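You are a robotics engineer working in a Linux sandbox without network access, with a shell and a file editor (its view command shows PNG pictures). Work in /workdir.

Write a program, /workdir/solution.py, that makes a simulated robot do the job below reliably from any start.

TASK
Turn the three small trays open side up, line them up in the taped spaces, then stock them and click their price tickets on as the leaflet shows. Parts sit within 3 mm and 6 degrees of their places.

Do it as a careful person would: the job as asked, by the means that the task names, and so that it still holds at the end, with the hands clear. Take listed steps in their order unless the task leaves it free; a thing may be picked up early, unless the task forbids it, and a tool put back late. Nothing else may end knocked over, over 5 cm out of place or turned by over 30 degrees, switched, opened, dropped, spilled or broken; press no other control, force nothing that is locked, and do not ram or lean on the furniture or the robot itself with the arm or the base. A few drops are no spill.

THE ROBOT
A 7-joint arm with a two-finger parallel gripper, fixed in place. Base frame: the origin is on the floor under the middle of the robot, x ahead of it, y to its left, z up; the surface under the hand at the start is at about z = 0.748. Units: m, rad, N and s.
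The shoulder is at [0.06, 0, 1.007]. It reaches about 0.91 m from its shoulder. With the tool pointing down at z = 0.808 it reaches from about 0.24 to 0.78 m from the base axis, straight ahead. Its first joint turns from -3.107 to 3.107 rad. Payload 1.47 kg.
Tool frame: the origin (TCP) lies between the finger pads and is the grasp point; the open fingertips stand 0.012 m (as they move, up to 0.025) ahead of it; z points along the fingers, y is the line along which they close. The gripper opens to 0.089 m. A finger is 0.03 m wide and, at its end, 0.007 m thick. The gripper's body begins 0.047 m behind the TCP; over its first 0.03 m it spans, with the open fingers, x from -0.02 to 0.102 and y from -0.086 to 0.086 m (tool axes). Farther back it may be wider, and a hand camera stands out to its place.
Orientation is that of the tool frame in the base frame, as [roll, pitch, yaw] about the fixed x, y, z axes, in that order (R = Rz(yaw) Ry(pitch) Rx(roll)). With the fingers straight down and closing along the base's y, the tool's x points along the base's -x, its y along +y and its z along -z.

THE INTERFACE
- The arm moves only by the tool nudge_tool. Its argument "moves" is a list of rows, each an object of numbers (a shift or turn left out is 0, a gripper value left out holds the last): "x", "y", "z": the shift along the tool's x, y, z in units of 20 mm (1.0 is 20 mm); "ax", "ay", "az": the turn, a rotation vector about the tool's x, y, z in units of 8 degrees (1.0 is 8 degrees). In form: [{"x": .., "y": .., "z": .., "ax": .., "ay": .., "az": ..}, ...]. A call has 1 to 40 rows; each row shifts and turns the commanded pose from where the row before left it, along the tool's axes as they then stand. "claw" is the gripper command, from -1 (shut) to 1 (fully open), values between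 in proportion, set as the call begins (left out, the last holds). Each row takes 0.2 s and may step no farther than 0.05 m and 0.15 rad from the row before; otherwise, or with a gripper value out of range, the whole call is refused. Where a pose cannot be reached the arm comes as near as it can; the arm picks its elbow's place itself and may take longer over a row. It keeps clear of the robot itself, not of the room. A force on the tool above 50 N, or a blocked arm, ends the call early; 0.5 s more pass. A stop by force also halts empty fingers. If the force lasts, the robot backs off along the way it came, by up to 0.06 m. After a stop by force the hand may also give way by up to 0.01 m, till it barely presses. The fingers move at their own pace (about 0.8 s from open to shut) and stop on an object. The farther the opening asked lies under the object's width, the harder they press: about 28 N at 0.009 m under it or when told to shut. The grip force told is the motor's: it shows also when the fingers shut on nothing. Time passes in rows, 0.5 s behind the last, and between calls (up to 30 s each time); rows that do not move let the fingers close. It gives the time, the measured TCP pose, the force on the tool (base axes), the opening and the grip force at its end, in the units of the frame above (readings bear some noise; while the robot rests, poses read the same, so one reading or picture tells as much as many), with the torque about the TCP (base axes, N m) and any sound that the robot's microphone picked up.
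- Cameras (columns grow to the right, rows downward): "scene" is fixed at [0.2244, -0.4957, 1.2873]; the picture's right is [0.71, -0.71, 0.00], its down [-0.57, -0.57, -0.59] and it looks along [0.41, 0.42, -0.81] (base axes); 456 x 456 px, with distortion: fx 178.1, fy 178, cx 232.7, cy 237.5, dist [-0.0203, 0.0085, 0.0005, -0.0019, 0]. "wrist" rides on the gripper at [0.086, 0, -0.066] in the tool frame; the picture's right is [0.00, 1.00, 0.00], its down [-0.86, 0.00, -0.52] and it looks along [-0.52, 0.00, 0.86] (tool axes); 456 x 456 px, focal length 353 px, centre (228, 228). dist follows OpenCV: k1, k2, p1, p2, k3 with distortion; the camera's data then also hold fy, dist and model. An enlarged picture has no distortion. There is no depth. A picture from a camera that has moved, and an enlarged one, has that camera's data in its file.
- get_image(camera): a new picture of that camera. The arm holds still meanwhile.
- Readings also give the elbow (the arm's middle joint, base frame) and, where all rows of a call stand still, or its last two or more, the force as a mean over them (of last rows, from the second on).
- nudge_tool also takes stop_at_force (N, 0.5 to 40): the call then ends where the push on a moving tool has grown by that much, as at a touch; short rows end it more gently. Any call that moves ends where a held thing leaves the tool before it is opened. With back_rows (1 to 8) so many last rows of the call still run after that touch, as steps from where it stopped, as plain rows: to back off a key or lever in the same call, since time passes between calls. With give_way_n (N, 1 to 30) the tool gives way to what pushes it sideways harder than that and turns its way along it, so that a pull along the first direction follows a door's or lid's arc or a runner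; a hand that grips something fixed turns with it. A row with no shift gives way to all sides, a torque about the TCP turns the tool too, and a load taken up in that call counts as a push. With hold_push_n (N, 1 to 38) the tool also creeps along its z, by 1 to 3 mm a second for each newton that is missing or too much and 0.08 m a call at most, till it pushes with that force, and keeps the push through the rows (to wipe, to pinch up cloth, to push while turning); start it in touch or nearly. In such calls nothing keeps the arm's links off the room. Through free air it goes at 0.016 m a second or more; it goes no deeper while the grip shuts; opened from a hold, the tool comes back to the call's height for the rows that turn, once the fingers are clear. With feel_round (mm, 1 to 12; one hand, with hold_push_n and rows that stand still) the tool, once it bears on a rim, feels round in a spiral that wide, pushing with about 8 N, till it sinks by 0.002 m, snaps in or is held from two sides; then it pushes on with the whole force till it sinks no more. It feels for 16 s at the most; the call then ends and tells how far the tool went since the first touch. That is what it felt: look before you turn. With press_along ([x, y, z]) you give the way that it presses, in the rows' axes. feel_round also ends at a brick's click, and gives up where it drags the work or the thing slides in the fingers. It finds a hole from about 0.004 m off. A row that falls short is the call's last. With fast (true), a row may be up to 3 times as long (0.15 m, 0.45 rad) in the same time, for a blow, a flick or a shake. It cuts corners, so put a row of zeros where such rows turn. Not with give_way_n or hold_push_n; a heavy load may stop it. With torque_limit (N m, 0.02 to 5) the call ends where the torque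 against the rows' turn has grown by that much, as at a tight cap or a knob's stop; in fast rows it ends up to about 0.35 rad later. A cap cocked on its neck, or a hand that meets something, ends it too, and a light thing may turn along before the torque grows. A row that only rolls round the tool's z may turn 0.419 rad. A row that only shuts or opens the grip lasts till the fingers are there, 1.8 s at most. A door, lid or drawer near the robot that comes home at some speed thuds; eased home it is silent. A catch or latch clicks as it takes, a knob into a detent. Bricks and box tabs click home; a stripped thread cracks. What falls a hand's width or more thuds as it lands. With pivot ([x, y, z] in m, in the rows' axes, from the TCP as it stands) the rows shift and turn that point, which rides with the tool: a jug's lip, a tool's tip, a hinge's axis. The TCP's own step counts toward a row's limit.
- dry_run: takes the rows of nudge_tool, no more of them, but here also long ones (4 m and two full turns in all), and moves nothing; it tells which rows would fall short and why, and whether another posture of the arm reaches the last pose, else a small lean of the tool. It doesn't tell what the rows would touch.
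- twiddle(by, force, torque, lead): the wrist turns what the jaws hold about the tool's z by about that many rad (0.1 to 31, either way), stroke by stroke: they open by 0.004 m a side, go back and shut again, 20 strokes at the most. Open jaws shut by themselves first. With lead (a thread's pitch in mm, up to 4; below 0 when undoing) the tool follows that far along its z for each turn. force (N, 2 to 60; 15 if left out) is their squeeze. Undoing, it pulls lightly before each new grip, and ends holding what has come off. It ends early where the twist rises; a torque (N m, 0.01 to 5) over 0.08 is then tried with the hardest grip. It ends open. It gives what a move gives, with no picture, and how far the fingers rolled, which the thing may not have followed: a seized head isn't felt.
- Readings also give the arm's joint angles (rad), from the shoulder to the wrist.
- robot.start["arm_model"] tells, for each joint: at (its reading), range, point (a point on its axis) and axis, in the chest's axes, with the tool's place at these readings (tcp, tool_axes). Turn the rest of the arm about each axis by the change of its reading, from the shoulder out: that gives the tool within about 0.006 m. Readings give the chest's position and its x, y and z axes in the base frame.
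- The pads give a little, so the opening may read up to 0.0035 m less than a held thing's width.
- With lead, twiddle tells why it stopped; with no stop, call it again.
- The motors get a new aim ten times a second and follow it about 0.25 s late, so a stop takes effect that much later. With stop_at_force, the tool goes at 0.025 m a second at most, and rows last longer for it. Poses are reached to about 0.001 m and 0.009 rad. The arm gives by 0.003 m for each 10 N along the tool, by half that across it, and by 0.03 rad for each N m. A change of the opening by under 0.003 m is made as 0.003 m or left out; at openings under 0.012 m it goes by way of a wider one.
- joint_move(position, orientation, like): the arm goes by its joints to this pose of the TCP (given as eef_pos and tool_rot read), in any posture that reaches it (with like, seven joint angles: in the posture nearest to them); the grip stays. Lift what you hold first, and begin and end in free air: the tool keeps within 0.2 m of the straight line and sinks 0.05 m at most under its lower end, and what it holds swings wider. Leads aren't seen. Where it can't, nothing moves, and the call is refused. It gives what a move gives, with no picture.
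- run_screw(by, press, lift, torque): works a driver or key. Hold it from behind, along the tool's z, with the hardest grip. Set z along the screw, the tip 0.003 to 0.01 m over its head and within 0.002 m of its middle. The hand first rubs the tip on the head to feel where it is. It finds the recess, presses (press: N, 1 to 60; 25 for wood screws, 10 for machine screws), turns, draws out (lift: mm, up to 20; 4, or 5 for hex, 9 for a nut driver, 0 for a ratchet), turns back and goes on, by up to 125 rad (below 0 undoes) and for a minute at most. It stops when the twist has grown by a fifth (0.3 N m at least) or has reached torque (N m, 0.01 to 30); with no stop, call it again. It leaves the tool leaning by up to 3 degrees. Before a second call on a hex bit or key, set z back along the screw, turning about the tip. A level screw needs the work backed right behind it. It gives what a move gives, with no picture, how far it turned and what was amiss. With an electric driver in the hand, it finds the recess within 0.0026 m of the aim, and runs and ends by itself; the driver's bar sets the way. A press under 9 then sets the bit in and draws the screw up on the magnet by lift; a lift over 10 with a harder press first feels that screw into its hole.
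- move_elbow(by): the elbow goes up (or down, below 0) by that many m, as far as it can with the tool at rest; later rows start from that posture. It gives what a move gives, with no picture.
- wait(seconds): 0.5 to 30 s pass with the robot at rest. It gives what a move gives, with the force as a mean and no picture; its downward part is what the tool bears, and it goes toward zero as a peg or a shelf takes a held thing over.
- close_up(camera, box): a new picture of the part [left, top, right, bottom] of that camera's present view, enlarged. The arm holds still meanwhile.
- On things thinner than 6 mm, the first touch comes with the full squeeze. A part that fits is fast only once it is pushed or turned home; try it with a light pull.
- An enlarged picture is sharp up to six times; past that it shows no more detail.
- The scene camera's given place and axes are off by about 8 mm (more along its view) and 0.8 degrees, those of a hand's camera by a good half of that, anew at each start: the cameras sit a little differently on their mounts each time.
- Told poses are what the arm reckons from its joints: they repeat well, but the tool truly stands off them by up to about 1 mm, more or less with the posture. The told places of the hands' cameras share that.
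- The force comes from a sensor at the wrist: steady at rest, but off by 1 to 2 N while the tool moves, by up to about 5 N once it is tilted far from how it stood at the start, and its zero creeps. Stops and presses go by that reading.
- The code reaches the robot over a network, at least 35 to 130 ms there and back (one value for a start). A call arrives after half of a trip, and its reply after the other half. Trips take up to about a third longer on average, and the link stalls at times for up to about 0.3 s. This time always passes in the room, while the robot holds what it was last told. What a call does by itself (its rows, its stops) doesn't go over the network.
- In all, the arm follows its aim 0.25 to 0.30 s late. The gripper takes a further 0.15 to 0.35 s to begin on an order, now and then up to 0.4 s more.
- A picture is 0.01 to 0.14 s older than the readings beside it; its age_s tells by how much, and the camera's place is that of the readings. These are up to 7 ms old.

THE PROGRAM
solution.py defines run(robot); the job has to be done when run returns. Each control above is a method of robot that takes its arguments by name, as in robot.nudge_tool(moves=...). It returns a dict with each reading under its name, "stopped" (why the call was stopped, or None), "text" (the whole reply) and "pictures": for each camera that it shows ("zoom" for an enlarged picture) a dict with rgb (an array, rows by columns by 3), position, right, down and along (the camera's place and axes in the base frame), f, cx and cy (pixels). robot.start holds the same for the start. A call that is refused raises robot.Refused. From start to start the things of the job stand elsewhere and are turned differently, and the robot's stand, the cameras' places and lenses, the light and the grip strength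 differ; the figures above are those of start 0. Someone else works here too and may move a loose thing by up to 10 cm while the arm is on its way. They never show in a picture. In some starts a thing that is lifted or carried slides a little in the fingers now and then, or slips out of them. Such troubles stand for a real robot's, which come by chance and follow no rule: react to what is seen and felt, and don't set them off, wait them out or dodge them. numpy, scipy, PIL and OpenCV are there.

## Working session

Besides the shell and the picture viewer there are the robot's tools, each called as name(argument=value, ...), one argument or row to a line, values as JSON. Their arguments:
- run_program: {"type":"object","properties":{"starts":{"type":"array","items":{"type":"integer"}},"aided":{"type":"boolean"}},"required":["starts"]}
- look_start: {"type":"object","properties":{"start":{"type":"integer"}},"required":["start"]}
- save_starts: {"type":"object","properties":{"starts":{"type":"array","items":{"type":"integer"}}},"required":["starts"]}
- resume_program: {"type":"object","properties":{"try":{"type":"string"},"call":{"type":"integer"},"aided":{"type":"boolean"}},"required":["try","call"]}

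Start 0 reads:
time_s: 0.0
eef_pos: [0.459, -0.0616, 1.0318]
tool_rot: [3.142, 0.0, -3.142]
wrist_force: [0.0, 0.0, 0.0]
moment: [0.0, 0.0, 0.0]
finger_gap: 0.0887
finger_force: 0.0
joint angles: [-1.646, -0.813, 1.075, 2.066, 0.693, 1.548, 2.381]
elbow: [0.1211, 0.1918, 1.226]
chest position: [0.0001, 0.0001, 1.007]
chest axes: [[1.0, 0.0004, 0.0], [-0.0004, 1.0, 0.0], [0.0, 0.0, 1.0]]
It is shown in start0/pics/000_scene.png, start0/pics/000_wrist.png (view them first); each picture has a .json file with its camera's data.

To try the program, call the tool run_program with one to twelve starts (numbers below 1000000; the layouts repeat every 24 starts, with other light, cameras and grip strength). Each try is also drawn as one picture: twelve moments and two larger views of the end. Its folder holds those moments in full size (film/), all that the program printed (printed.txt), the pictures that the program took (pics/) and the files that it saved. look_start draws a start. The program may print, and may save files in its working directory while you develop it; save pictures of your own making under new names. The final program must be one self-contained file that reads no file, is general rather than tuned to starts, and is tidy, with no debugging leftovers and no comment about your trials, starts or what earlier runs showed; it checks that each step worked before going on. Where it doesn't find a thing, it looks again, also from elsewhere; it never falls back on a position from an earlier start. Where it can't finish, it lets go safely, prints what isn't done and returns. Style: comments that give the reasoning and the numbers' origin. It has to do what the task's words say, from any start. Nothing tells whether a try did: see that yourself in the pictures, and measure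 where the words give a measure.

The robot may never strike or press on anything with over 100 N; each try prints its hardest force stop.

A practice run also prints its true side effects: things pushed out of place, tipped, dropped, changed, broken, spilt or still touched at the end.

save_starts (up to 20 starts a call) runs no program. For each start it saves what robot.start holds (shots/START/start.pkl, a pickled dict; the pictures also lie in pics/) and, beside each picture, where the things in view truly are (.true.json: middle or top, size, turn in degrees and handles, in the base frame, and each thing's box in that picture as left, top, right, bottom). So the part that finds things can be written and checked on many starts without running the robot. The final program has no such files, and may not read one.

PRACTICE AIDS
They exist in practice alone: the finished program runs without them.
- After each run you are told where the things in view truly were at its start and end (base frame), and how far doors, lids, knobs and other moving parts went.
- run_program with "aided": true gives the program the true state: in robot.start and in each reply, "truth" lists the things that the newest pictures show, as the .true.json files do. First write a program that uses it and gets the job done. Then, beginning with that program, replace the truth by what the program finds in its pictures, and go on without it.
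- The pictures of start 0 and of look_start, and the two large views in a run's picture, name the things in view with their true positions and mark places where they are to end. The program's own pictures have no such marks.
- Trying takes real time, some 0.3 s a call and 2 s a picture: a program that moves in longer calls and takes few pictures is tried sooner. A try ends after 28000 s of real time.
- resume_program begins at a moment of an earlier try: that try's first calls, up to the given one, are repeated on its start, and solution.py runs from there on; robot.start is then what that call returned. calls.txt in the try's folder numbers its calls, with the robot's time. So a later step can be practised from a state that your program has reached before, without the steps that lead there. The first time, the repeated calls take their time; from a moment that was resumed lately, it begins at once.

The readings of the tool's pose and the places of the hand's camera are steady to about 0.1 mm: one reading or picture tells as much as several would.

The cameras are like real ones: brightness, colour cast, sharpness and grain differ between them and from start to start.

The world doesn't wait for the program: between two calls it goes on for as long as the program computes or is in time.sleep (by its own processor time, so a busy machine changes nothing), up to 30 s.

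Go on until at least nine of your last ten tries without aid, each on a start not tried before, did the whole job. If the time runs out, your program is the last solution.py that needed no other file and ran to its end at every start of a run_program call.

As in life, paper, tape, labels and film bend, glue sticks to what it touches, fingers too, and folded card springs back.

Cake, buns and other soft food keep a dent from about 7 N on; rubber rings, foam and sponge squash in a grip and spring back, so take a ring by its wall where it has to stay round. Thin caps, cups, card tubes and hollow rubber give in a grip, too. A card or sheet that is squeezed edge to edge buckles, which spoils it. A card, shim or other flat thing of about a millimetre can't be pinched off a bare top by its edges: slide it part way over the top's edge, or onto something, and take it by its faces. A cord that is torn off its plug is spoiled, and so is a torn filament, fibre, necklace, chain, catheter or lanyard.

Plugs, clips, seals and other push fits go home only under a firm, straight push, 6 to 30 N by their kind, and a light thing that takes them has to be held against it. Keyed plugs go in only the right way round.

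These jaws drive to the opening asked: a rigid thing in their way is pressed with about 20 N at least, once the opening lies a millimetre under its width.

```bash
cd /workdir; ls -laR . | head -50; cat start0/pics/*.json; nproc; python3 -c "import cv2, scipy, numpy; print(cv2.__version__, scipy.__version__, numpy.__version__)"
```

```text
.:
total 16
drwxr-xr-x  4 agent agent 4096 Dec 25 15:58 .
drwxr-xr-x 22 root  root  4096 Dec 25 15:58 ..
drwxr-xr-x  2 agent agent 4096 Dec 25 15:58 pics
drwxr-xr-x  3 agent agent 4096 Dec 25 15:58 start0

./pics:
total 8
drwxr-xr-x 2 agent agent 4096 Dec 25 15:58 .
drwxr-xr-x 4 agent agent 4096 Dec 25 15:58 ..

./start0:
total 12
drwxr-xr-x 3 agent agent 4096 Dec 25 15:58 .
drwxr-xr-x 4 agent agent 4096 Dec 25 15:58 ..
drwxr-xr-x 2 agent agent 4096 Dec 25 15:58 pics

./start0/pics:
total 592
drwxr-xr-x 2 agent agent   4096 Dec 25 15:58 .
drwxr-xr-x 3 agent agent   4096 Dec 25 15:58 ..
-rw-r--r-- 1 agent agent    278 Jan  1  1970 000_scene.json
-rw-r--r-- 1 agent agent 296789 Jan  1  1970 000_scene.png
-rw-r--r-- 1 agent agent    195 Jan  1  1970 000_wrist.json
-rw-r--r-- 1 agent agent 289198 Jan  1  1970 000_wrist.png
{"position": [0.2244, -0.4957, 1.2873], "right": [0.7075, -0.7067, 0.0], "down": [-0.5722, -0.5729, -0.5867], "along": [0.4146, 0.4151, -0.8098], "f": 178.1, "cx": 232.7, "cy": 237.5, "fy": 178.0, "dist": [-0.0203, 0.0085, 0.0005, -0.0019, 0], "model": "radial", "age_s": 0.029}{"position": [0.3723, -0.0614, 1.0978], "right": [-0.0007, 1.0, -0.002], "down": [0.856, 0.0016, 0.5171], "along": [0.5172, -0.0013, -0.856], "f": 352.8, "cx": 228.0, "cy": 228.0, "age_s": 0.047}2
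4.12.0 1.16.1 2.3.5
```

View /workdir/start0/pics/000_scene.png

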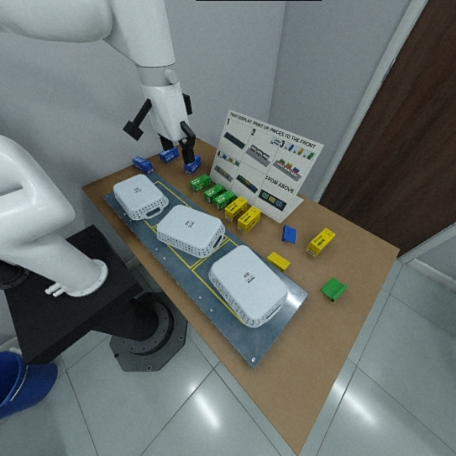

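View /workdir/start0/pics/000_wrist.png

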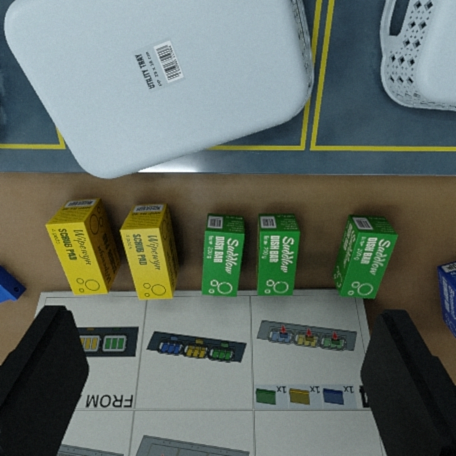

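look_start(
  start=0,
)

```text
time_s: 0.0
eef_pos: [0.459, -0.0616, 1.0318]
tool_rot: [3.142, 0.0, -3.142]
wrist_force: [0.0, 0.0, 0.0]
moment: [0.0, 0.0, 0.0]
finger_gap: 0.0887
finger_force: 0.0
joint angles: [-1.646, -0.813, 1.075, 2.066, 0.693, 1.548, 2.381]
elbow: [0.1211, 0.1918, 1.226]
chest position: [0.0001, 0.0001, 1.007]
chest axes: [[1.0, 0.0004, 0.0], [-0.0004, 1.0, 0.0], [0.0, 0.0, 1.0]]
pictures: runs/001_start0/pics/000_scene.png, runs/001_start0/pics/000_wrist.png
```

save_starts(
  starts=[0,1,2,3,4,5,6,7,8,9,10,11,12,13,14,15,16,17,18,19],
)

```text
shots/0: start.pkl, 
shots/1: start.pkl, 
shots/2: start.pkl, 
shots/3: start.pkl, 
shots/4: start.pkl, 
shots/5: start.pkl, 
shots/6: start.pkl, 
shots/7: start.pkl, 
shots/8: start.pkl, 
shots/9: start.pkl, 
shots/10: start.pkl, 
shots/11: start.pkl, 
shots/12: start.pkl, 
shots/13: start.pkl, 
shots/14: start.pkl, 
shots/15: start.pkl, 
shots/16: start.pkl, 
shots/17: start.pkl, 
shots/18: start.pkl, 
shots/19: start.pkl, 
```

```bash
cd /workdir; ls -R runs shots/0; cat shots/0/pics/*scene*.true.json; echo; python3 -c "
import pickle
s=pickle.load(open('shots/0/start.pkl','rb'))
for k,v in s.items():
    if k=='pictures':
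        for c,p in v.items(): print(c,{a:(b if a!='rgb' else b.shape) for a,b in p.items()})
    else: print(k,v)
"
```

```text
runs:
001_start0

runs/001_start0:
pics

runs/001_start0/pics:
000_scene.json
000_scene.png
000_wrist.json
000_wrist.png

shots/0:
pics
start.pkl

shots/0/pics:
000_scene.json
000_scene.png
000_wrist.json
000_wrist.png

stopped None
text time_s: 0.0
eef_pos: [0.459, -0.0616, 1.0318]
tool_rot: [3.142, 0.0, -3.142]
wrist_force: [0.0, 0.0, 0.0]
moment: [0.0, 0.0, 0.0]
finger_gap: 0.0887
finger_force: 0.0
joint angles: [-1.646, -0.813, 1.075, 2.066, 0.693, 1.548, 2.381]
elbow: [0.1211, 0.1918, 1.226]
chest position: [0.0001, 0.0001, 1.007]
chest axes: [[1.0, 0.0004, 0.0], [-0.0004, 1.0, 0.0], [0.0, 0.0, 1.0]]
time_s 0.0
eef_pos [0.459, -0.0616, 1.0318]
tool_rot [3.142, 0.0, -3.142]
wrist_force [0.0, 0.0, 0.0]
moment [0.0, 0.0, 0.0]
finger_gap 0.0887
finger_force 0.0
joint angles [-1.646, -0.813, 1.075, 2.066, 0.693, 1.548, 2.381]
elbow [0.1211, 0.1918, 1.226]
chest position [0.0001, 0.0001, 1.007]
chest axes [[1.0, 0.0004, 0.0], [-0.0004, 1.0, 0.0], [0.0, 0.0, 1.0]]
scene {'position': array([ 0.2244, -0.4957,  1.2873]), 'right': array([ 0.7075, -0.7067,  0.    ]), 'down': array([-0.5722, -0.5729, -0.5867]), 'along': array([ 0.4146,  0.4151, -0.8098]), 'f': 178.1, 'cx': 232.7, 'cy': 237.5, 'fy': 178.0, 'dist': array([-0.0203,  0.0085,  0.0005, -0.0019,  0.    ]), 'model': 'radial', 'age_s': 0.029, 'rgb': (456, 456, 3)}
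wrist {'position': array([ 0.3723, -0.0614,  1.0978]), 'right': array([-7.e-04,  1.e+00, -2.e-03]), 'down': array([0.856 , 0.0016, 0.5171]), 'along': array([ 0.5172, -0.0013, -0.856 ]), 'f': 352.8, 'cx': 228.0, 'cy': 228.0, 'age_s': 0.047, 'rgb': (456, 456, 3)}
arm_model {'at': [-1.64602, -0.81402, 1.07425, 2.06577, 0.69359, 1.54898, 2.38011], 'range': [[-3.05433, 3.05433], [-2.02458, 2.05949], [-3.05433, 3.05433], [-0.05236, 3.15905], [-3.05433, 3.05433], [-1.65806, 3.10669], [-3.05433, 3.05433]], 'point': [[0.06, 0.0, 0.0], [0.06, 0.0, 0.0], [0.076, 0.2124, 0.2012], [0.1207, 0.1918, 0.2193], [0.4038, -0.0093, 0.2716], [0.4038, -0.0093, 0.2716], [0.4589, -0.0618, 0.1746]], 'axis': [[0.0, 0.0, 1.0], [0.9972, -0.0751, 0.0], [0.0546, 0.725, 0.6866], [0.5204, 0.5662, -0.6393], [0.724, -0.6895, -0.0213], [0.6897, 0.7241, -0.0001], [0.0003, -0.0004, -1.0]], 'slides': [False, False, False, False, False, False, False], 'tcp': [0.4589, -0.0618, 0.0249], 'tool_axes': [[-1.0, -0.0005, -0.0003], [-0.0005, 1.0, -0.0004], [0.0003, -0.0004, -1.0]]}cat: 'shots/0/pics/*scene*.true.json': No such file or directory
```

View /workdir/runs/001_start0/pics/000_scene.png

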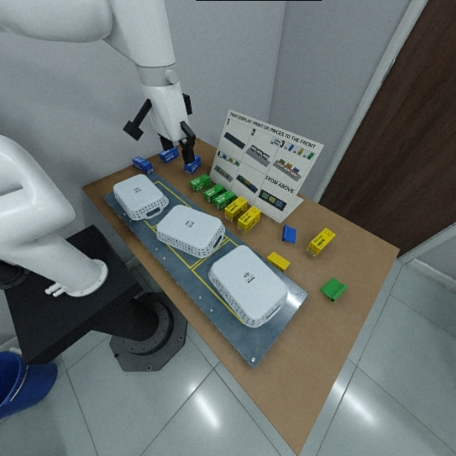

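```bash
cd /workdir; find shots -name "*true*" | head; cat > solution.py <<'EOF'
import numpy as np
def run(robot):
    print(robot.start.keys())
    print(robot.start.get('truth'))
    print([m for m in dir(robot) if not m.startswith('_')])
    r=robot.close_up(camera='scene', box=[205,105,330,230])
    print(r['text']); print(r.get('truth'))
    print({k:v for k,v in r['pictures']['zoom'].items() if k!='rgb'}, r['pictures']['zoom']['rgb'].shape)
    robot.close_up(camera='scene', box=[100,130,250,280])
    robot.close_up(camera='scene', box=[190,230,330,370])
    robot.close_up(camera='scene', box=[260,215,355,310])
EOF
```

```text
(no output)
```

run_program(
  starts=[0],
  aided=true,
)

```text
start 0: the program ran to its end; ended at 0 s after 4 calls; force stops 0; side effects: none; picture: runs/003_start0/film.png
truly, at the start (base frame, m): 
truly, at the end (base frame, m): 
dict_keys(['stopped', 'text', 'time_s', 'eef_pos', 'tool_rot', 'wrist_force', 'moment', 'finger_gap', 'finger_force', 'joint angles', 'elbow', 'chest position', 'chest axes', 'truth', 'pictures', 'arm_model'])
[]
['Refused', 'start']
3.59 times; it has an f, cx and cy of its own
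[]
{'position': array([ 0.2244, -0.4957,  1.2873]), 'right': array([ 0.7075, -0.7067,  0.    ]), 'down': array([-0.5722, -0.5729, -0.5867]), 'along': array([ 0.4146,  0.4151, -0.8098]), 'f': 639.0, 'cx': 100.1, 'cy': 482.9, 'age_s': 0.043} (456, 456, 3)
```

```bash
cd /workdir; ls -R runs/003_start0; cat runs/003_start0/calls.txt; mkdir -p tmp; python3 -c "
from PIL import Image
import glob
fs=sorted(glob.glob('runs/003_start0/pics/*zoom*.png'))
im=Image.new('RGB',(1824,1824))
for i,f in enumerate(fs):
    im.paste(Image.open(f).resize((912,912),Image.LANCZOS),((i%2)*912,(i//2)*912))
im.save('tmp/a.png')
"
```

```text
runs/003_start0:
calls.txt
film
film.png
pics
printed.txt
solution.py

runs/003_start0/film:
00_0s.png
01_0s.png
02_0s.png
03_0s.png
04_0s.png
05_0s.png
06_0s.png
07_0s.png
08_0s.png
09_0s.png
10_0s.png
11_0s.png

runs/003_start0/pics:
000_scene.json
000_scene.png
000_wrist.json
000_wrist.png
001_zoom.json
001_zoom.png
002_zoom.json
002_zoom.png
003_zoom.json
003_zoom.png
004_zoom.json
004_zoom.png
1 0.1 s close_up
2 0.2 s close_up
3 0.3 s close_up
4 0.4 s close_up
```

View /workdir/tmp/a.png

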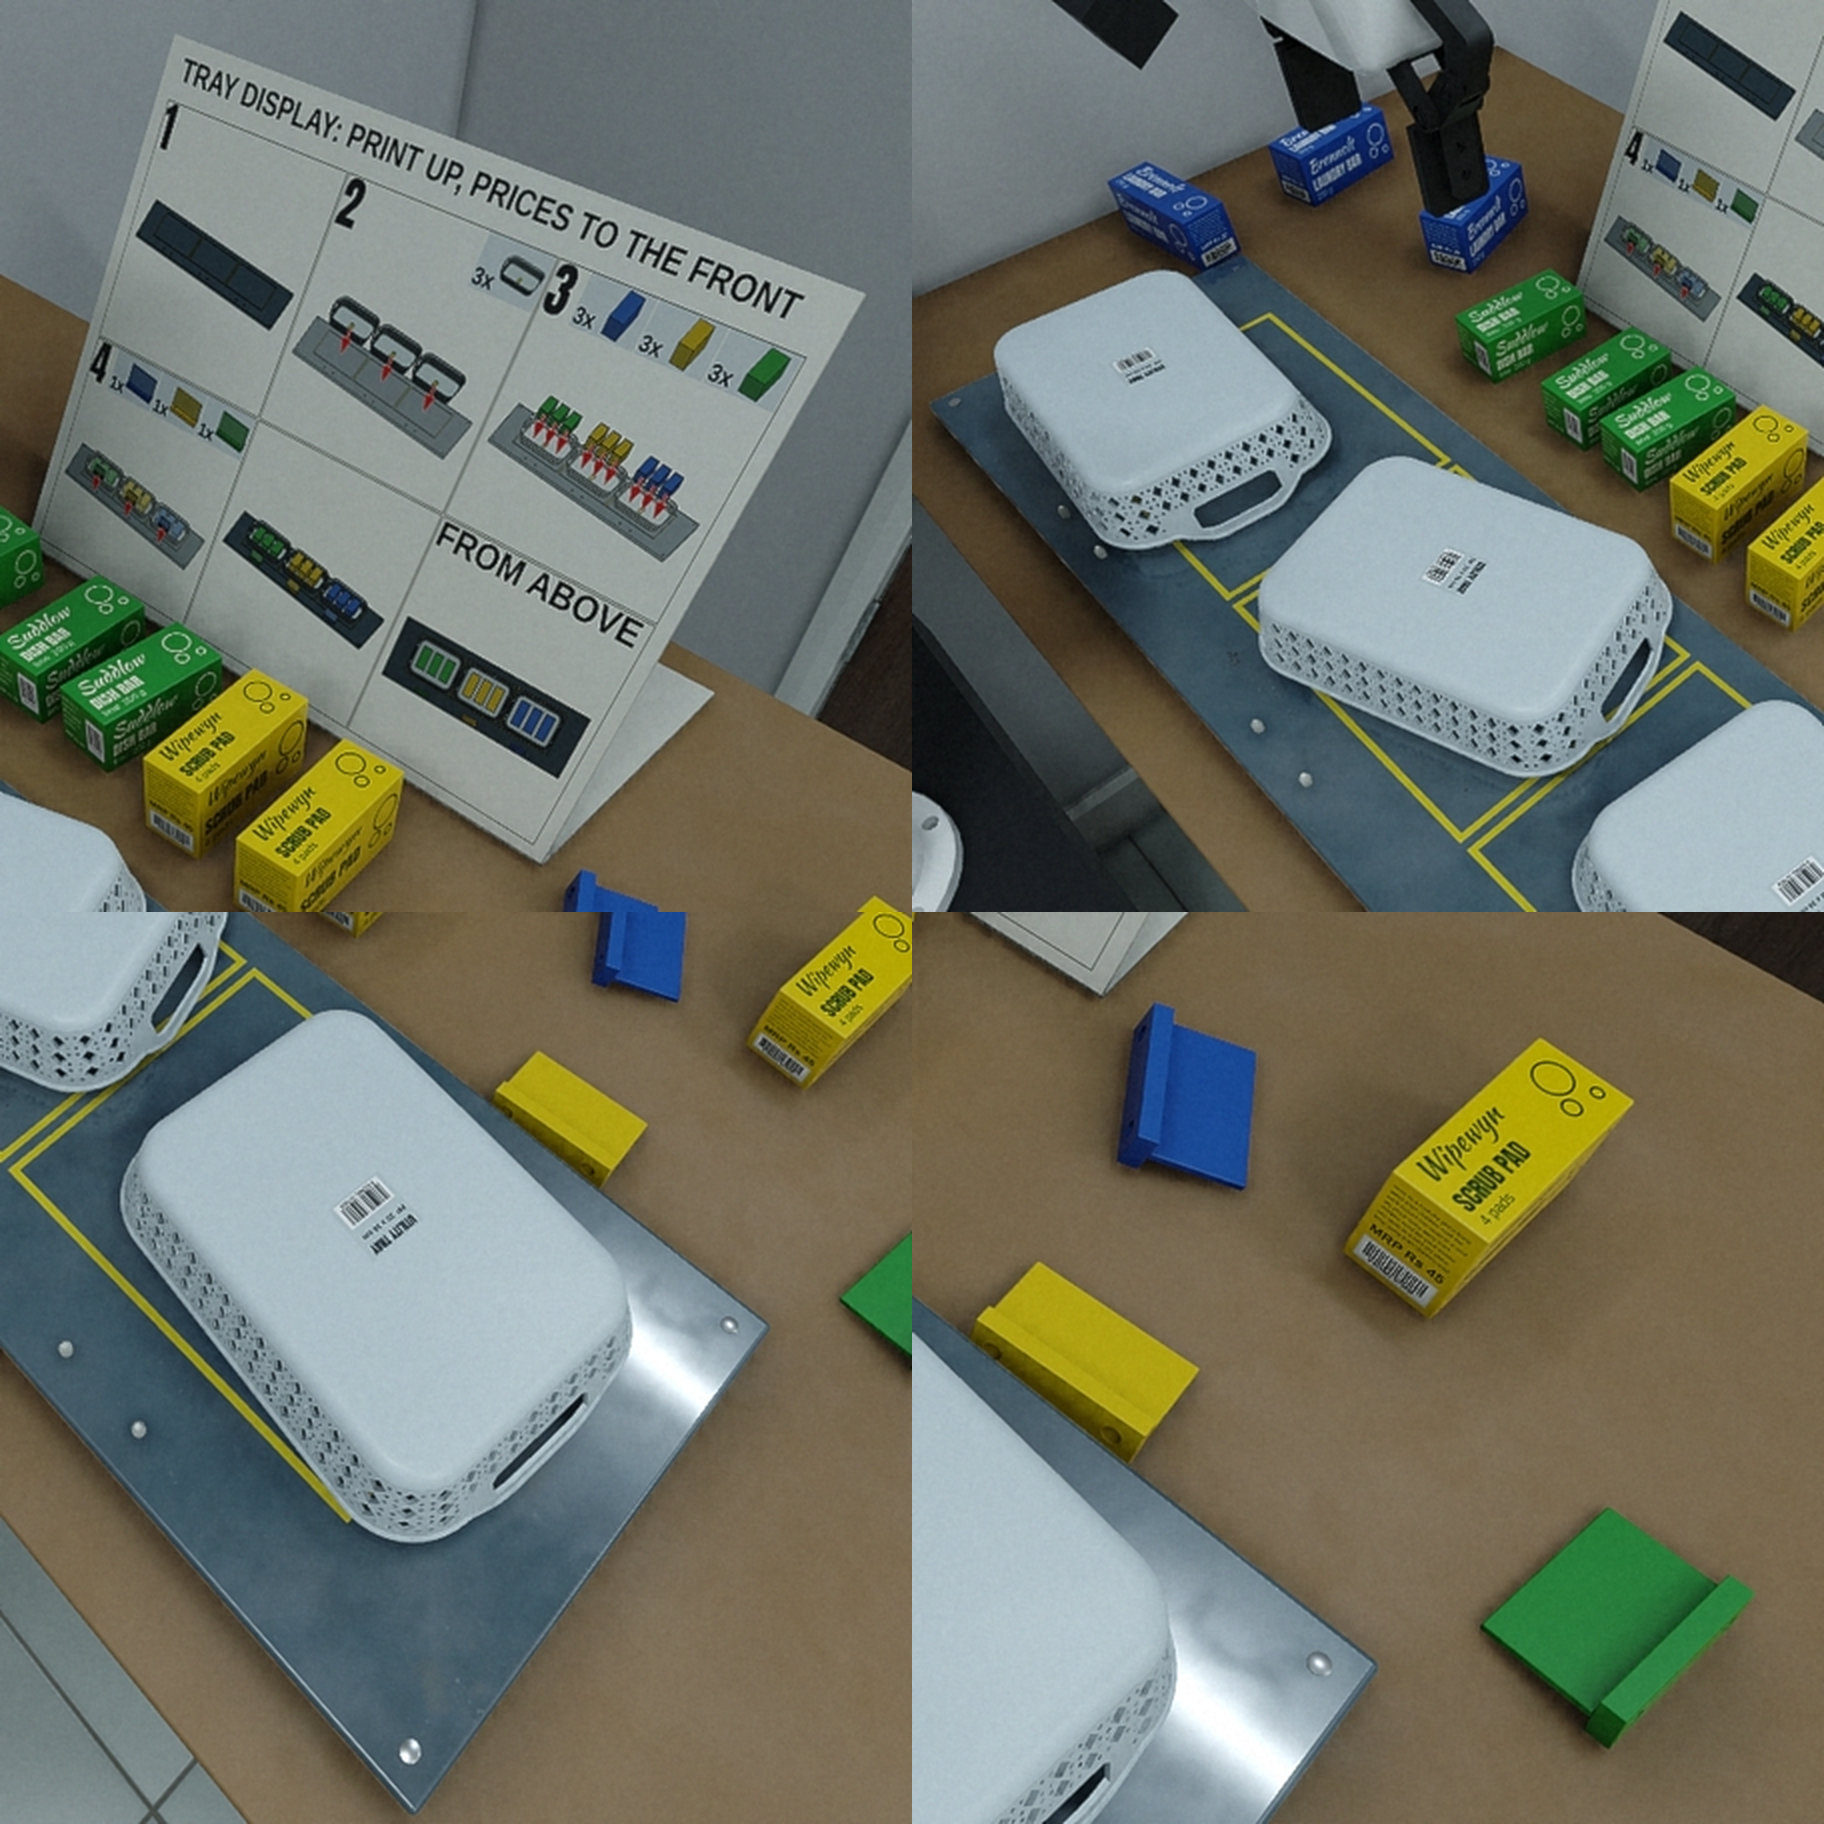

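View /workdir/runs/003_start0/film.png

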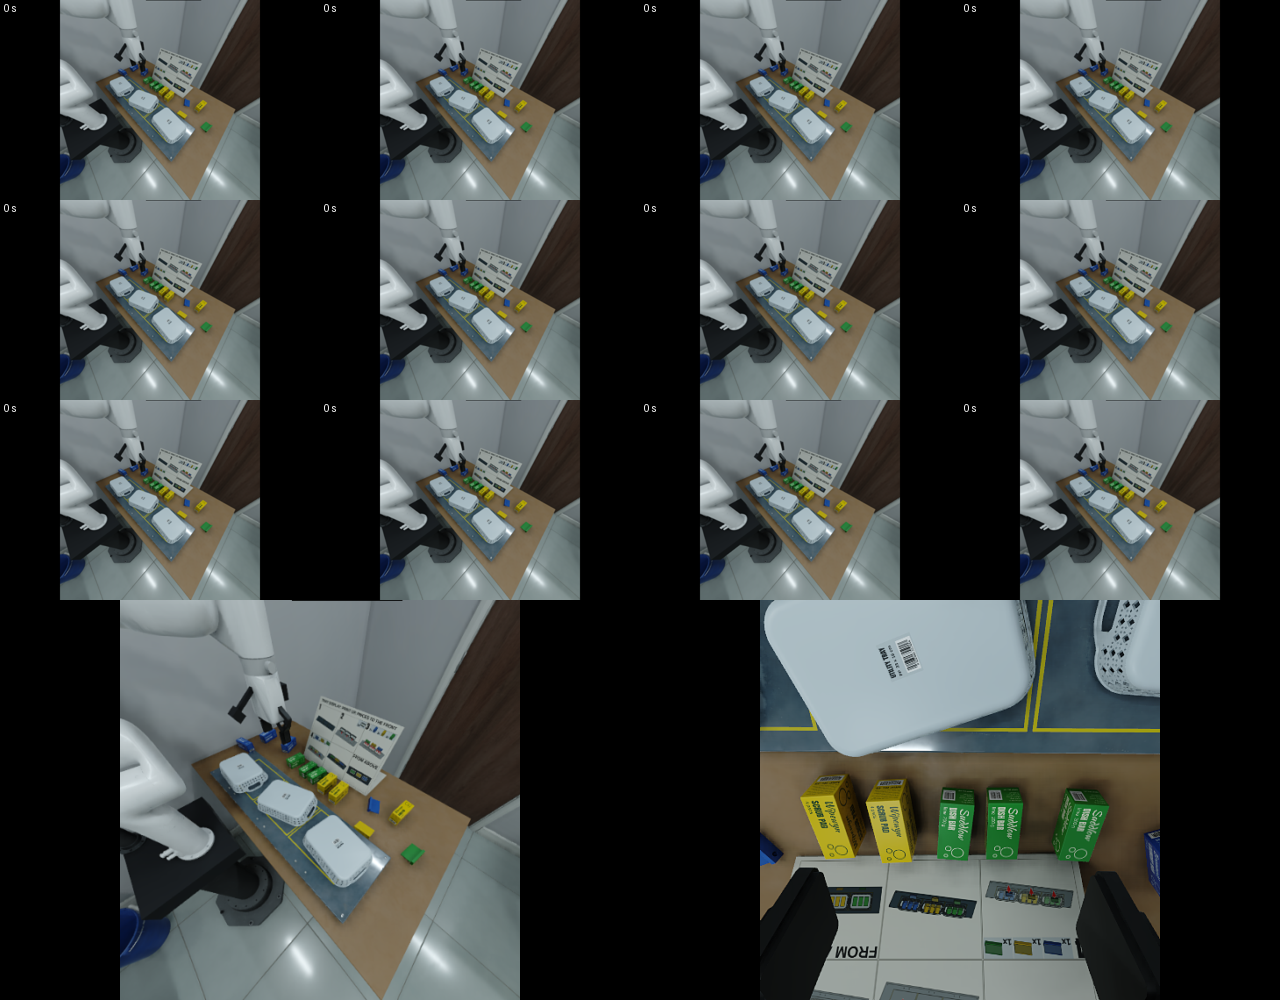

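```bash
cd /workdir; python3 -c "
from PIL import Image, ImageDraw
import glob
for k,rng in enumerate([range(0,9),range(9,20)]):
    im=Image.new('RGB',(456*4,456*3))
    for i,s in enumerate(rng):
        a=Image.open(f'shots/{s}/pics/000_scene.png').convert('RGB'); ImageDraw.Draw(a).text((5,5),str(s),fill='red')
        im.paste(a,((i%4)*456,(i//4)*456))
    im.save(f'tmp/a{k}.png')
import pickle
for s in range(20):
    d=pickle.load(open(f'shots/{s}/start.pkl','rb')); p=d['pictures']['scene'];w=d['pictures']['wrist']
    print(s,d['eef_pos'],d['tool_rot'],d['chest position'],p['position'],p['along'],p['f'],w['f'],d['joint angles'])
"
```

```text
0 [0.459, -0.0616, 1.0318] [3.142, 0.0, -3.142] [0.0001, 0.0001, 1.007] [ 0.2244 -0.4957  1.2873] [ 0.4146  0.4151 -0.8098] 178.1 352.8 [-1.646, -0.813, 1.075, 2.066, 0.693, 1.548, 2.381]
1 [0.4407, 0.1404, 1.0281] [3.141, 0.002, 3.141] [-0.0, -0.0001, 1.0069] [ 0.401  -0.6438  1.4538] [ 0.0954  0.5853 -0.8051] 224.4 352.8 [1.644, -0.586, -1.03, 2.094, -0.503, 1.4, -2.351]
2 [0.4406, -0.18, 0.9958] [-3.14, 0.002, -3.138] [-0.0001, -0.0001, 1.007] [ 0.0555 -0.4951  1.2948] [ 0.5219  0.4706 -0.7115] 206.4 352.8 [-0.791, -0.192, 0.325, 2.152, 0.065, 1.169, 2.642]
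3 [0.3649, 0.1623, 1.02] [-3.141, 0.0, 3.141] [-0.0, 0.0001, 1.0069] [ 0.403  -0.4949  1.447 ] [ 0.291   0.4813 -0.8268] 209.3 352.8 [1.14, -0.538, -0.529, 2.313, -0.269, 1.312, -2.396]
4 [0.4732, -0.0409, 1.0527] [-3.14, 0.0, 3.142] [-0.0, 0.0001, 1.0068] [0.0553 0.495  1.4482] [ 0.5026 -0.4766 -0.7213] 187.3 352.8 [1.417, -0.75, -1.089, 1.979, -0.651, 1.571, -2.676]
5 [0.4321, 0.016, 1.0663] [-3.14, 0.0, -3.139] [-0.0001, 0.0, 1.007] [ 0.4026 -0.4957  1.4466] [ 0.2421  0.4178 -0.8757] 168.2 352.8 [1.386, -0.782, -0.918, 2.072, -0.595, 1.606, -2.527]
6 [0.4574, 0.0717, 1.0576] [3.14, 0.002, 3.14] [0.0001, 0.0002, 1.0071] [ 0.225  -0.6437  1.4485] [ 0.4761  0.5962 -0.6464] 194.0 352.8 [1.599, -0.707, -1.033, 2.009, -0.592, 1.546, -2.433]
7 [0.4557, 0.2787, 1.0361] [3.141, 0.0, 3.142] [-0.0001, -0.0, 1.007] [ 0.404  -0.6445  1.4478] [ 0.3827  0.5296 -0.757 ] 205.3 352.8 [0.567, 0.016, 0.047, 1.824, 0.0, 1.302, -2.527]
8 [0.4629, -0.0067, 1.019] [-3.141, 0.0, 3.142] [-0.0001, -0.0001, 1.007] [0.2244 0.4956 1.2938] [ 0.4182 -0.4216 -0.8046] 186.3 352.8 [1.47, 1.066, -2.07, 2.072, 0.888, 1.707, 2.36]
9 [0.3614, 0.1509, 1.0433] [-3.142, 0.0, -3.141] [0.0002, 0.0001, 1.0071] [ 0.3994 -0.4949  1.4467] [-0.0585  0.4867 -0.8716] 188.3 352.8 [1.133, -0.576, -0.517, 2.271, -0.278, 1.393, -2.403]
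10 [0.4587, -0.065, 1.071] [3.142, 0.0, -3.14] [-0.0, -0.0001, 1.007] [ 0.403  -0.4943  1.2875] [ 0.284   0.5412 -0.7915] 171.2 352.8 [-1.658, -0.77, 1.031, 1.962, 0.641, 1.627, 2.402]
11 [0.3969, 0.0869, 1.0587] [-3.141, 0.0, -3.141] [-0.0001, 0.0, 1.0068] [ 0.4034 -0.6442  1.4478] [ 0.3296  0.5573 -0.7621] 213.4 352.8 [1.208, -0.639, -0.703, 2.187, -0.398, 1.478, -2.492]
12 [0.455, -0.0816, 1.008] [3.142, -0.002, -3.14] [-0.0001, 0.0001, 1.0069] [ 0.3996 -0.6431  1.288 ] [-0.0348  0.6645 -0.7465] 211.9 352.8 [-1.696, -0.831, 1.108, 2.121, 0.724, 1.501, 2.314]
13 [0.485, 0.011, 1.0825] [3.142, 0.002, -3.14] [-0.0, 0.0, 1.0069] [ 0.2243 -0.4957  1.2872] [ 0.4099  0.4152 -0.8121] 160.8 352.8 [1.511, -0.614, -1.1, 1.873, -0.541, 1.578, -2.648]
14 [0.4569, -0.0766, 1.0313] [3.141, 0.002, -3.14] [0.0001, -0.0, 1.007] [ 0.4048 -0.6455  1.4476] [ 0.4602  0.4285 -0.7776] 184.2 352.8 [-1.693, -0.824, 1.077, 2.066, 0.703, 1.553, 2.335]
15 [0.4615, 0.0271, 1.0013] [-3.142, -0.002, -3.136] [-0.0001, 0.0, 1.0071] [ 0.4007 -0.4962  1.4525] [ 0.0738  0.3547 -0.9321] 191.8 352.8 [0.922, -0.349, -0.757, 2.19, -0.253, 1.22, -2.862]
16 [0.4459, 0.1239, 1.0176] [-3.142, 0.0, -3.14] [-0.0, -0.0001, 1.0071] [0.4017 0.644  1.2873] [ 0.1636 -0.5721 -0.8037] 185.9 352.8 [1.621, -0.606, -1.051, 2.119, -0.529, 1.382, -2.375]
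17 [0.4592, -0.2735, 0.9951] [-3.141, 0.0, 3.138] [-0.0001, 0.0, 1.0069] [ 0.0556 -0.4959  1.4544] [ 0.5342  0.3879 -0.7511] 236.5 352.8 [-0.499, 0.031, -0.103, 1.923, 0.005, 1.187, 2.541]
18 [0.3997, -0.234, 1.0617] [3.142, 0.0, -3.142] [-0.0, -0.0, 1.0069] [ 0.3993 -0.4962  1.4525] [-0.0701  0.3623 -0.9294] 199.8 352.8 [-0.696, -0.229, 0.082, 2.009, 0.019, 1.36, 2.52]
19 [0.4565, 0.2772, 1.0177] [3.141, 0.002, -3.14] [0.0002, -0.0001, 1.0071] [ 0.2251 -0.4962  1.4473] [ 0.4843  0.3573 -0.7986] 205.5 352.8 [0.532, 0.019, 0.079, 1.873, -0.002, 1.248, -2.532]
```

View /workdir/tmp/a0.png

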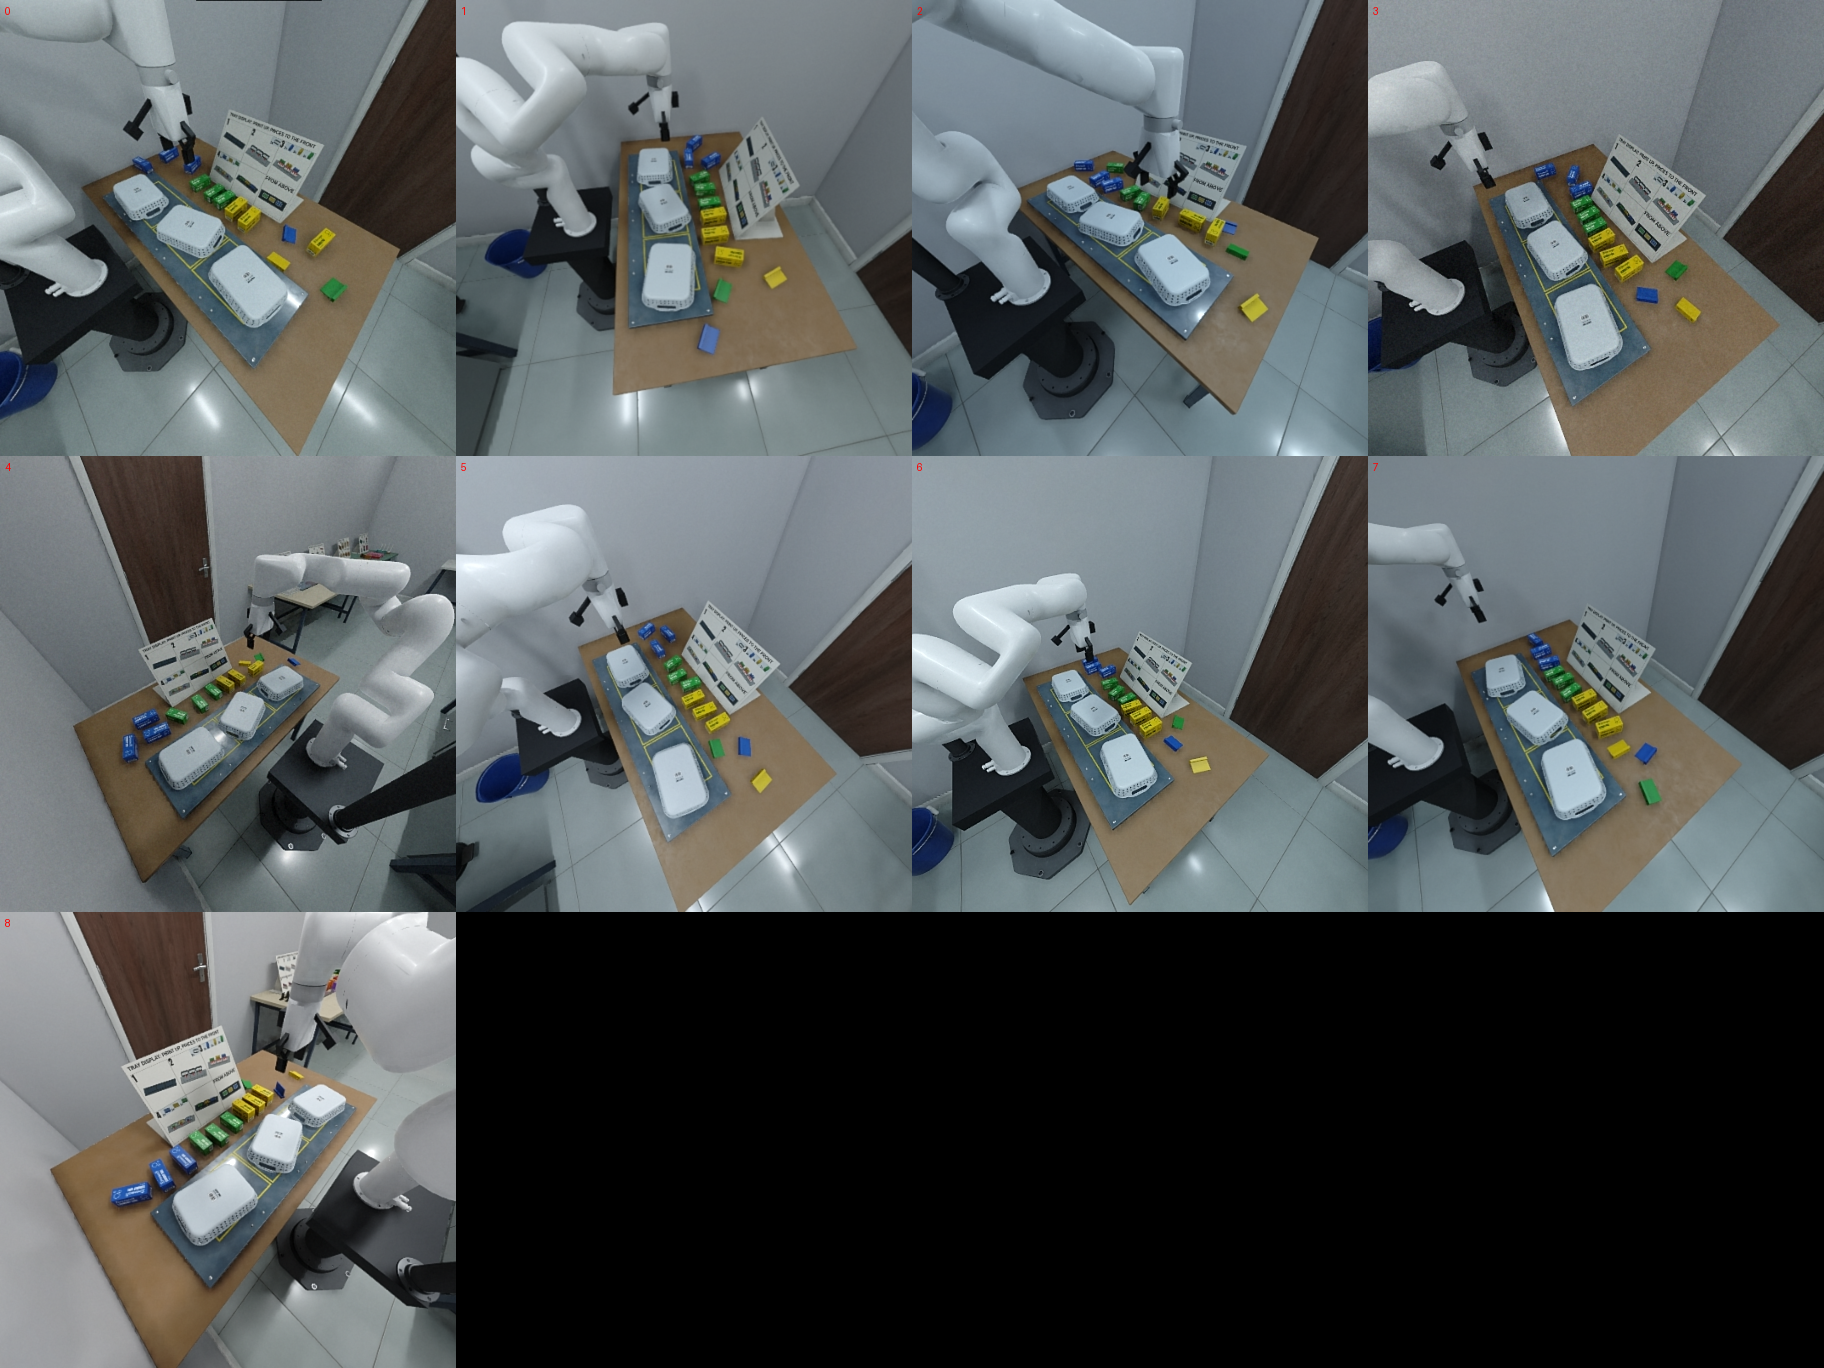

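View /workdir/tmp/a1.png

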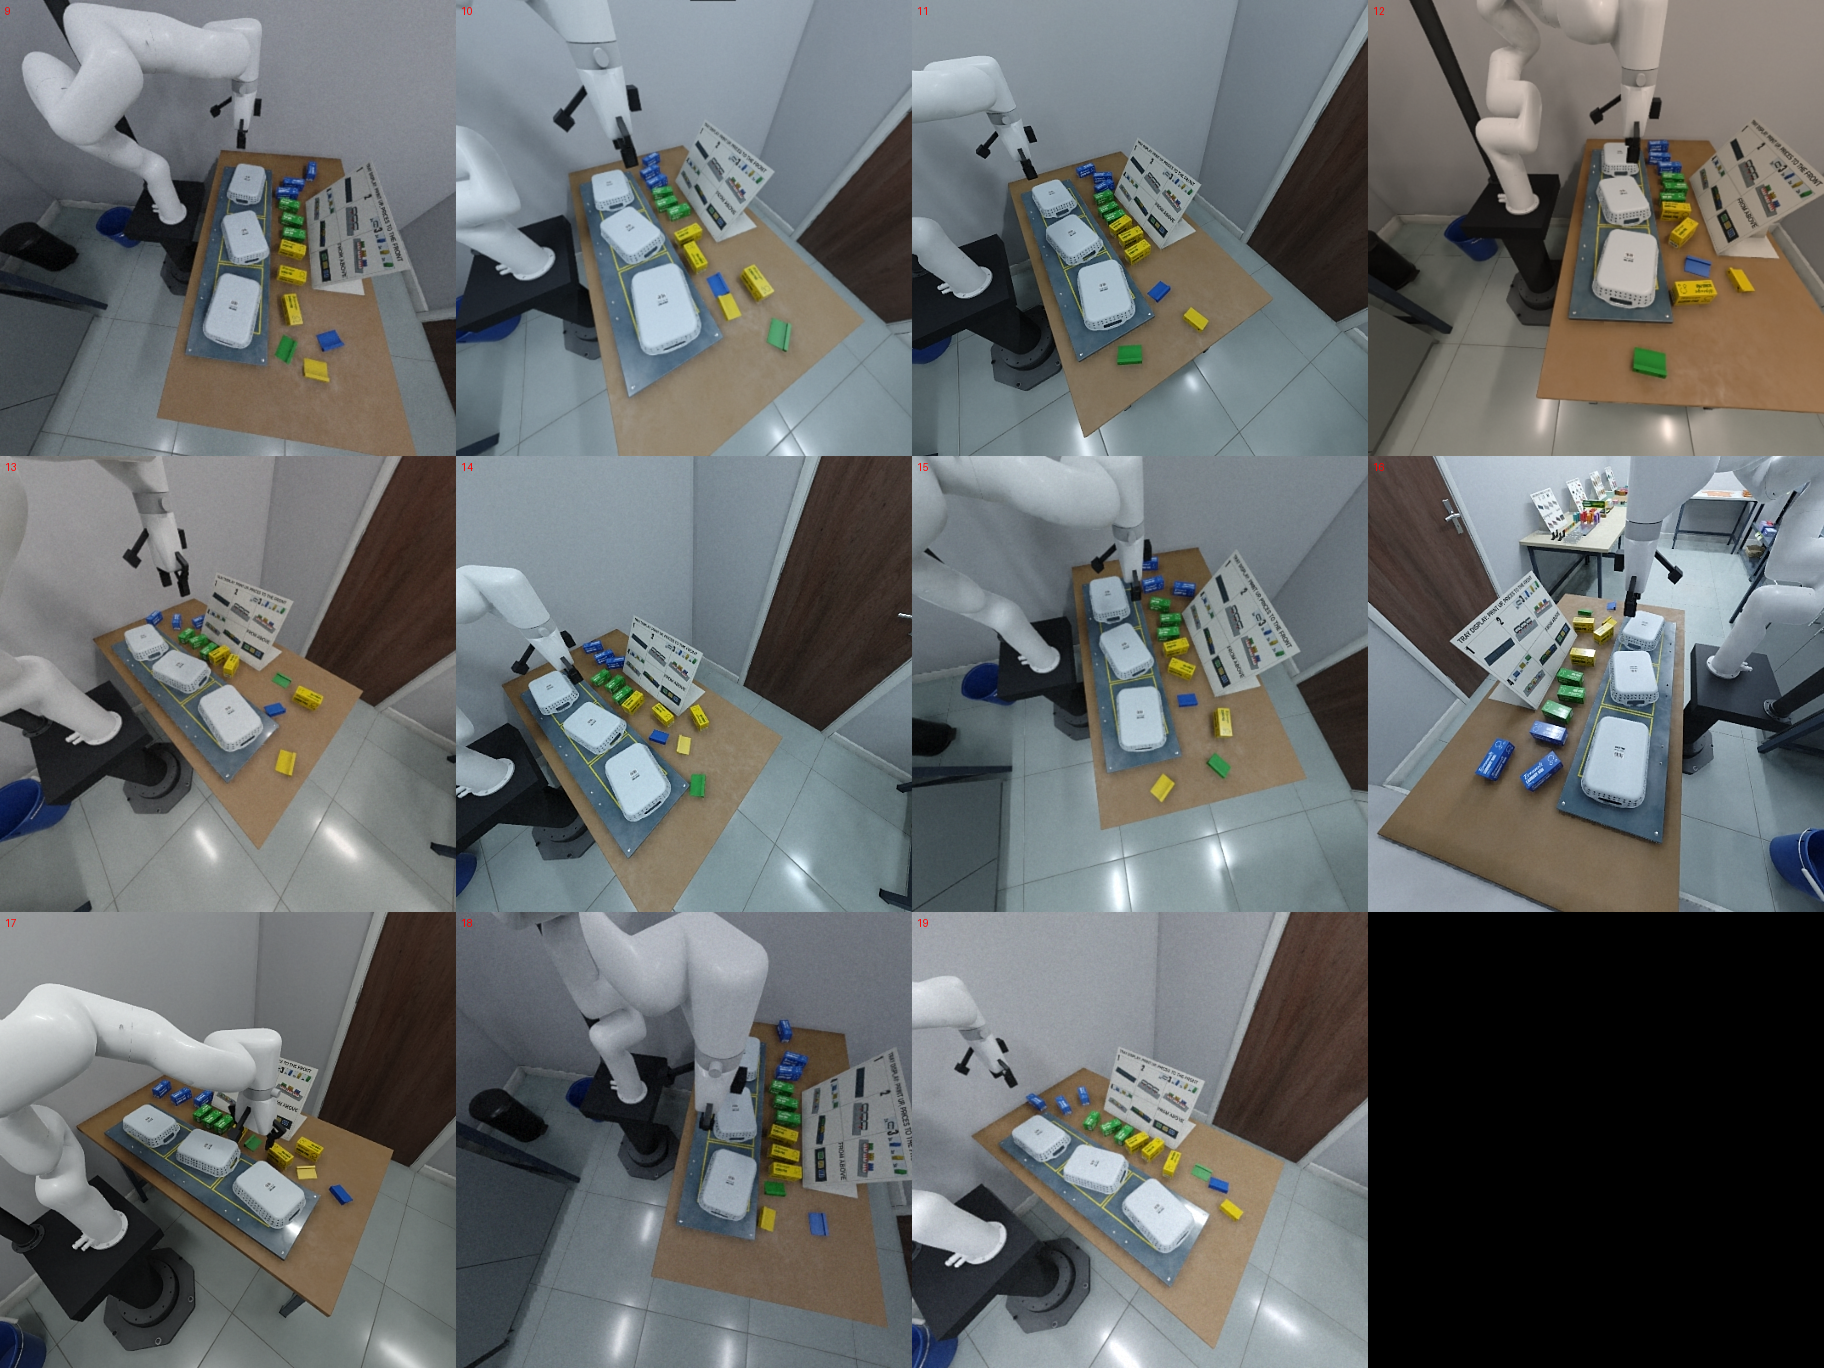

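```bash
cd /workdir; mkdir -p dev; cat > dev/base.py <<'EOF'
import numpy as np, cv2, pickle
from scipy.spatial.transform import Rotation as Rot
def rot(v): return Rot.from_rotvec(v).as_matrix()
def rx(a): return rot([a,0,0])
def ry(a): return rot([0,a,0])
def rz(a): return rot([0,0,a])
D=np.pi/180
DOWN=np.diag([-1.,1,-1])
CAM=np.array([0.086,0,-0.066]); CAMT=np.arctan2(0.5172,0.856)
class Arm:
    def __init__(s,robot):
        s.r=robot; s.take(robot.start); s.pics=[]
    def take(s,r):
        s.last=r
        s.p=np.array(r['eef_pos'],float); s.R=Rot.from_euler('xyz',r['tool_rot']).as_matrix()
        return r
    def rows(s,way,step=0.04,turn=0.13):
        p,R=s.p,s.R; out=[]
        for p1,R1 in way:
            p1=np.array(p1,float); w=Rot.from_matrix(R.T@R1).as_rotvec()
            n=max(1,int(np.ceil(max(np.linalg.norm(p1-p)/step,np.linalg.norm(w)/turn))))
            d=(p1-p)/n
            for i in range(n):
                t=R.T@d/0.02; a=w/n/(8*D)
                out.append(dict(x=float(t[0]),y=float(t[1]),z=float(t[2]),ax=float(a[0]),ay=float(a[1]),az=float(a[2])))
                R=R@rot(w/n)
            p=p1
        return out
    def go(s,p,R=None,step=0.04,turn=0.13,**k):
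        R=s.R if R is None else R
        return s.path([(p,R)],step,turn,**k)
    def path(s,way,step=0.04,turn=0.13,**k):
        rows=s.rows(way,step,turn)
        while rows:
            r=s.take(s.r.nudge_tool(moves=rows[:40],**k)); rows=rows[40:]
            if r['stopped']: print('STOP',r['stopped']); break
        p,R=way[-1]
        print('go',np.round(p,4),'err',np.round((s.p-p)*1000,1),np.round(Rot.from_matrix(s.R@R.T).as_rotvec()/D,2),'F',r['wrist_force'],'gap',r['finger_gap'],'q',r['joint angles'])
        return r
    def claw(s,gap):
        return s.take(s.r.nudge_tool(moves=[{}],claw=float(np.clip(gap/0.089*2-1,-1,1))))
    def pic(s,cam='wrist'):
        return s.r.get_image(camera=cam)['pictures'][cam]
    def zoom(s,box,cam='wrist'):
        return s.r.close_up(camera=cam,box=[int(round(b)) for b in box])['pictures']['zoom']
def campose(c,yaw=0,tilt=0):
    """tool pose with camera at c, looking down, tilted forward by tilt"""
    R=rz(yaw)@ry(CAMT-tilt)@DOWN
    return np.array(c)-R@CAM,R
EOF
cat > dev/e1.py <<'EOF'
def run(robot):
    a=Arm(robot)
    # leaflet
    p,R=campose([0.40,0,1.10],0,55*D); r=a.go(p,R); print(r['text'],r.keys(), r.get('pictures',{}).keys())
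    a.pic()
    for y in (0.35,0.12,-0.12,-0.35):
        a.go(*campose([0.45,y,1.2])); a.pic()
EOF
cat dev/base.py dev/e1.py > solution.py
```

```text
(no output)
```

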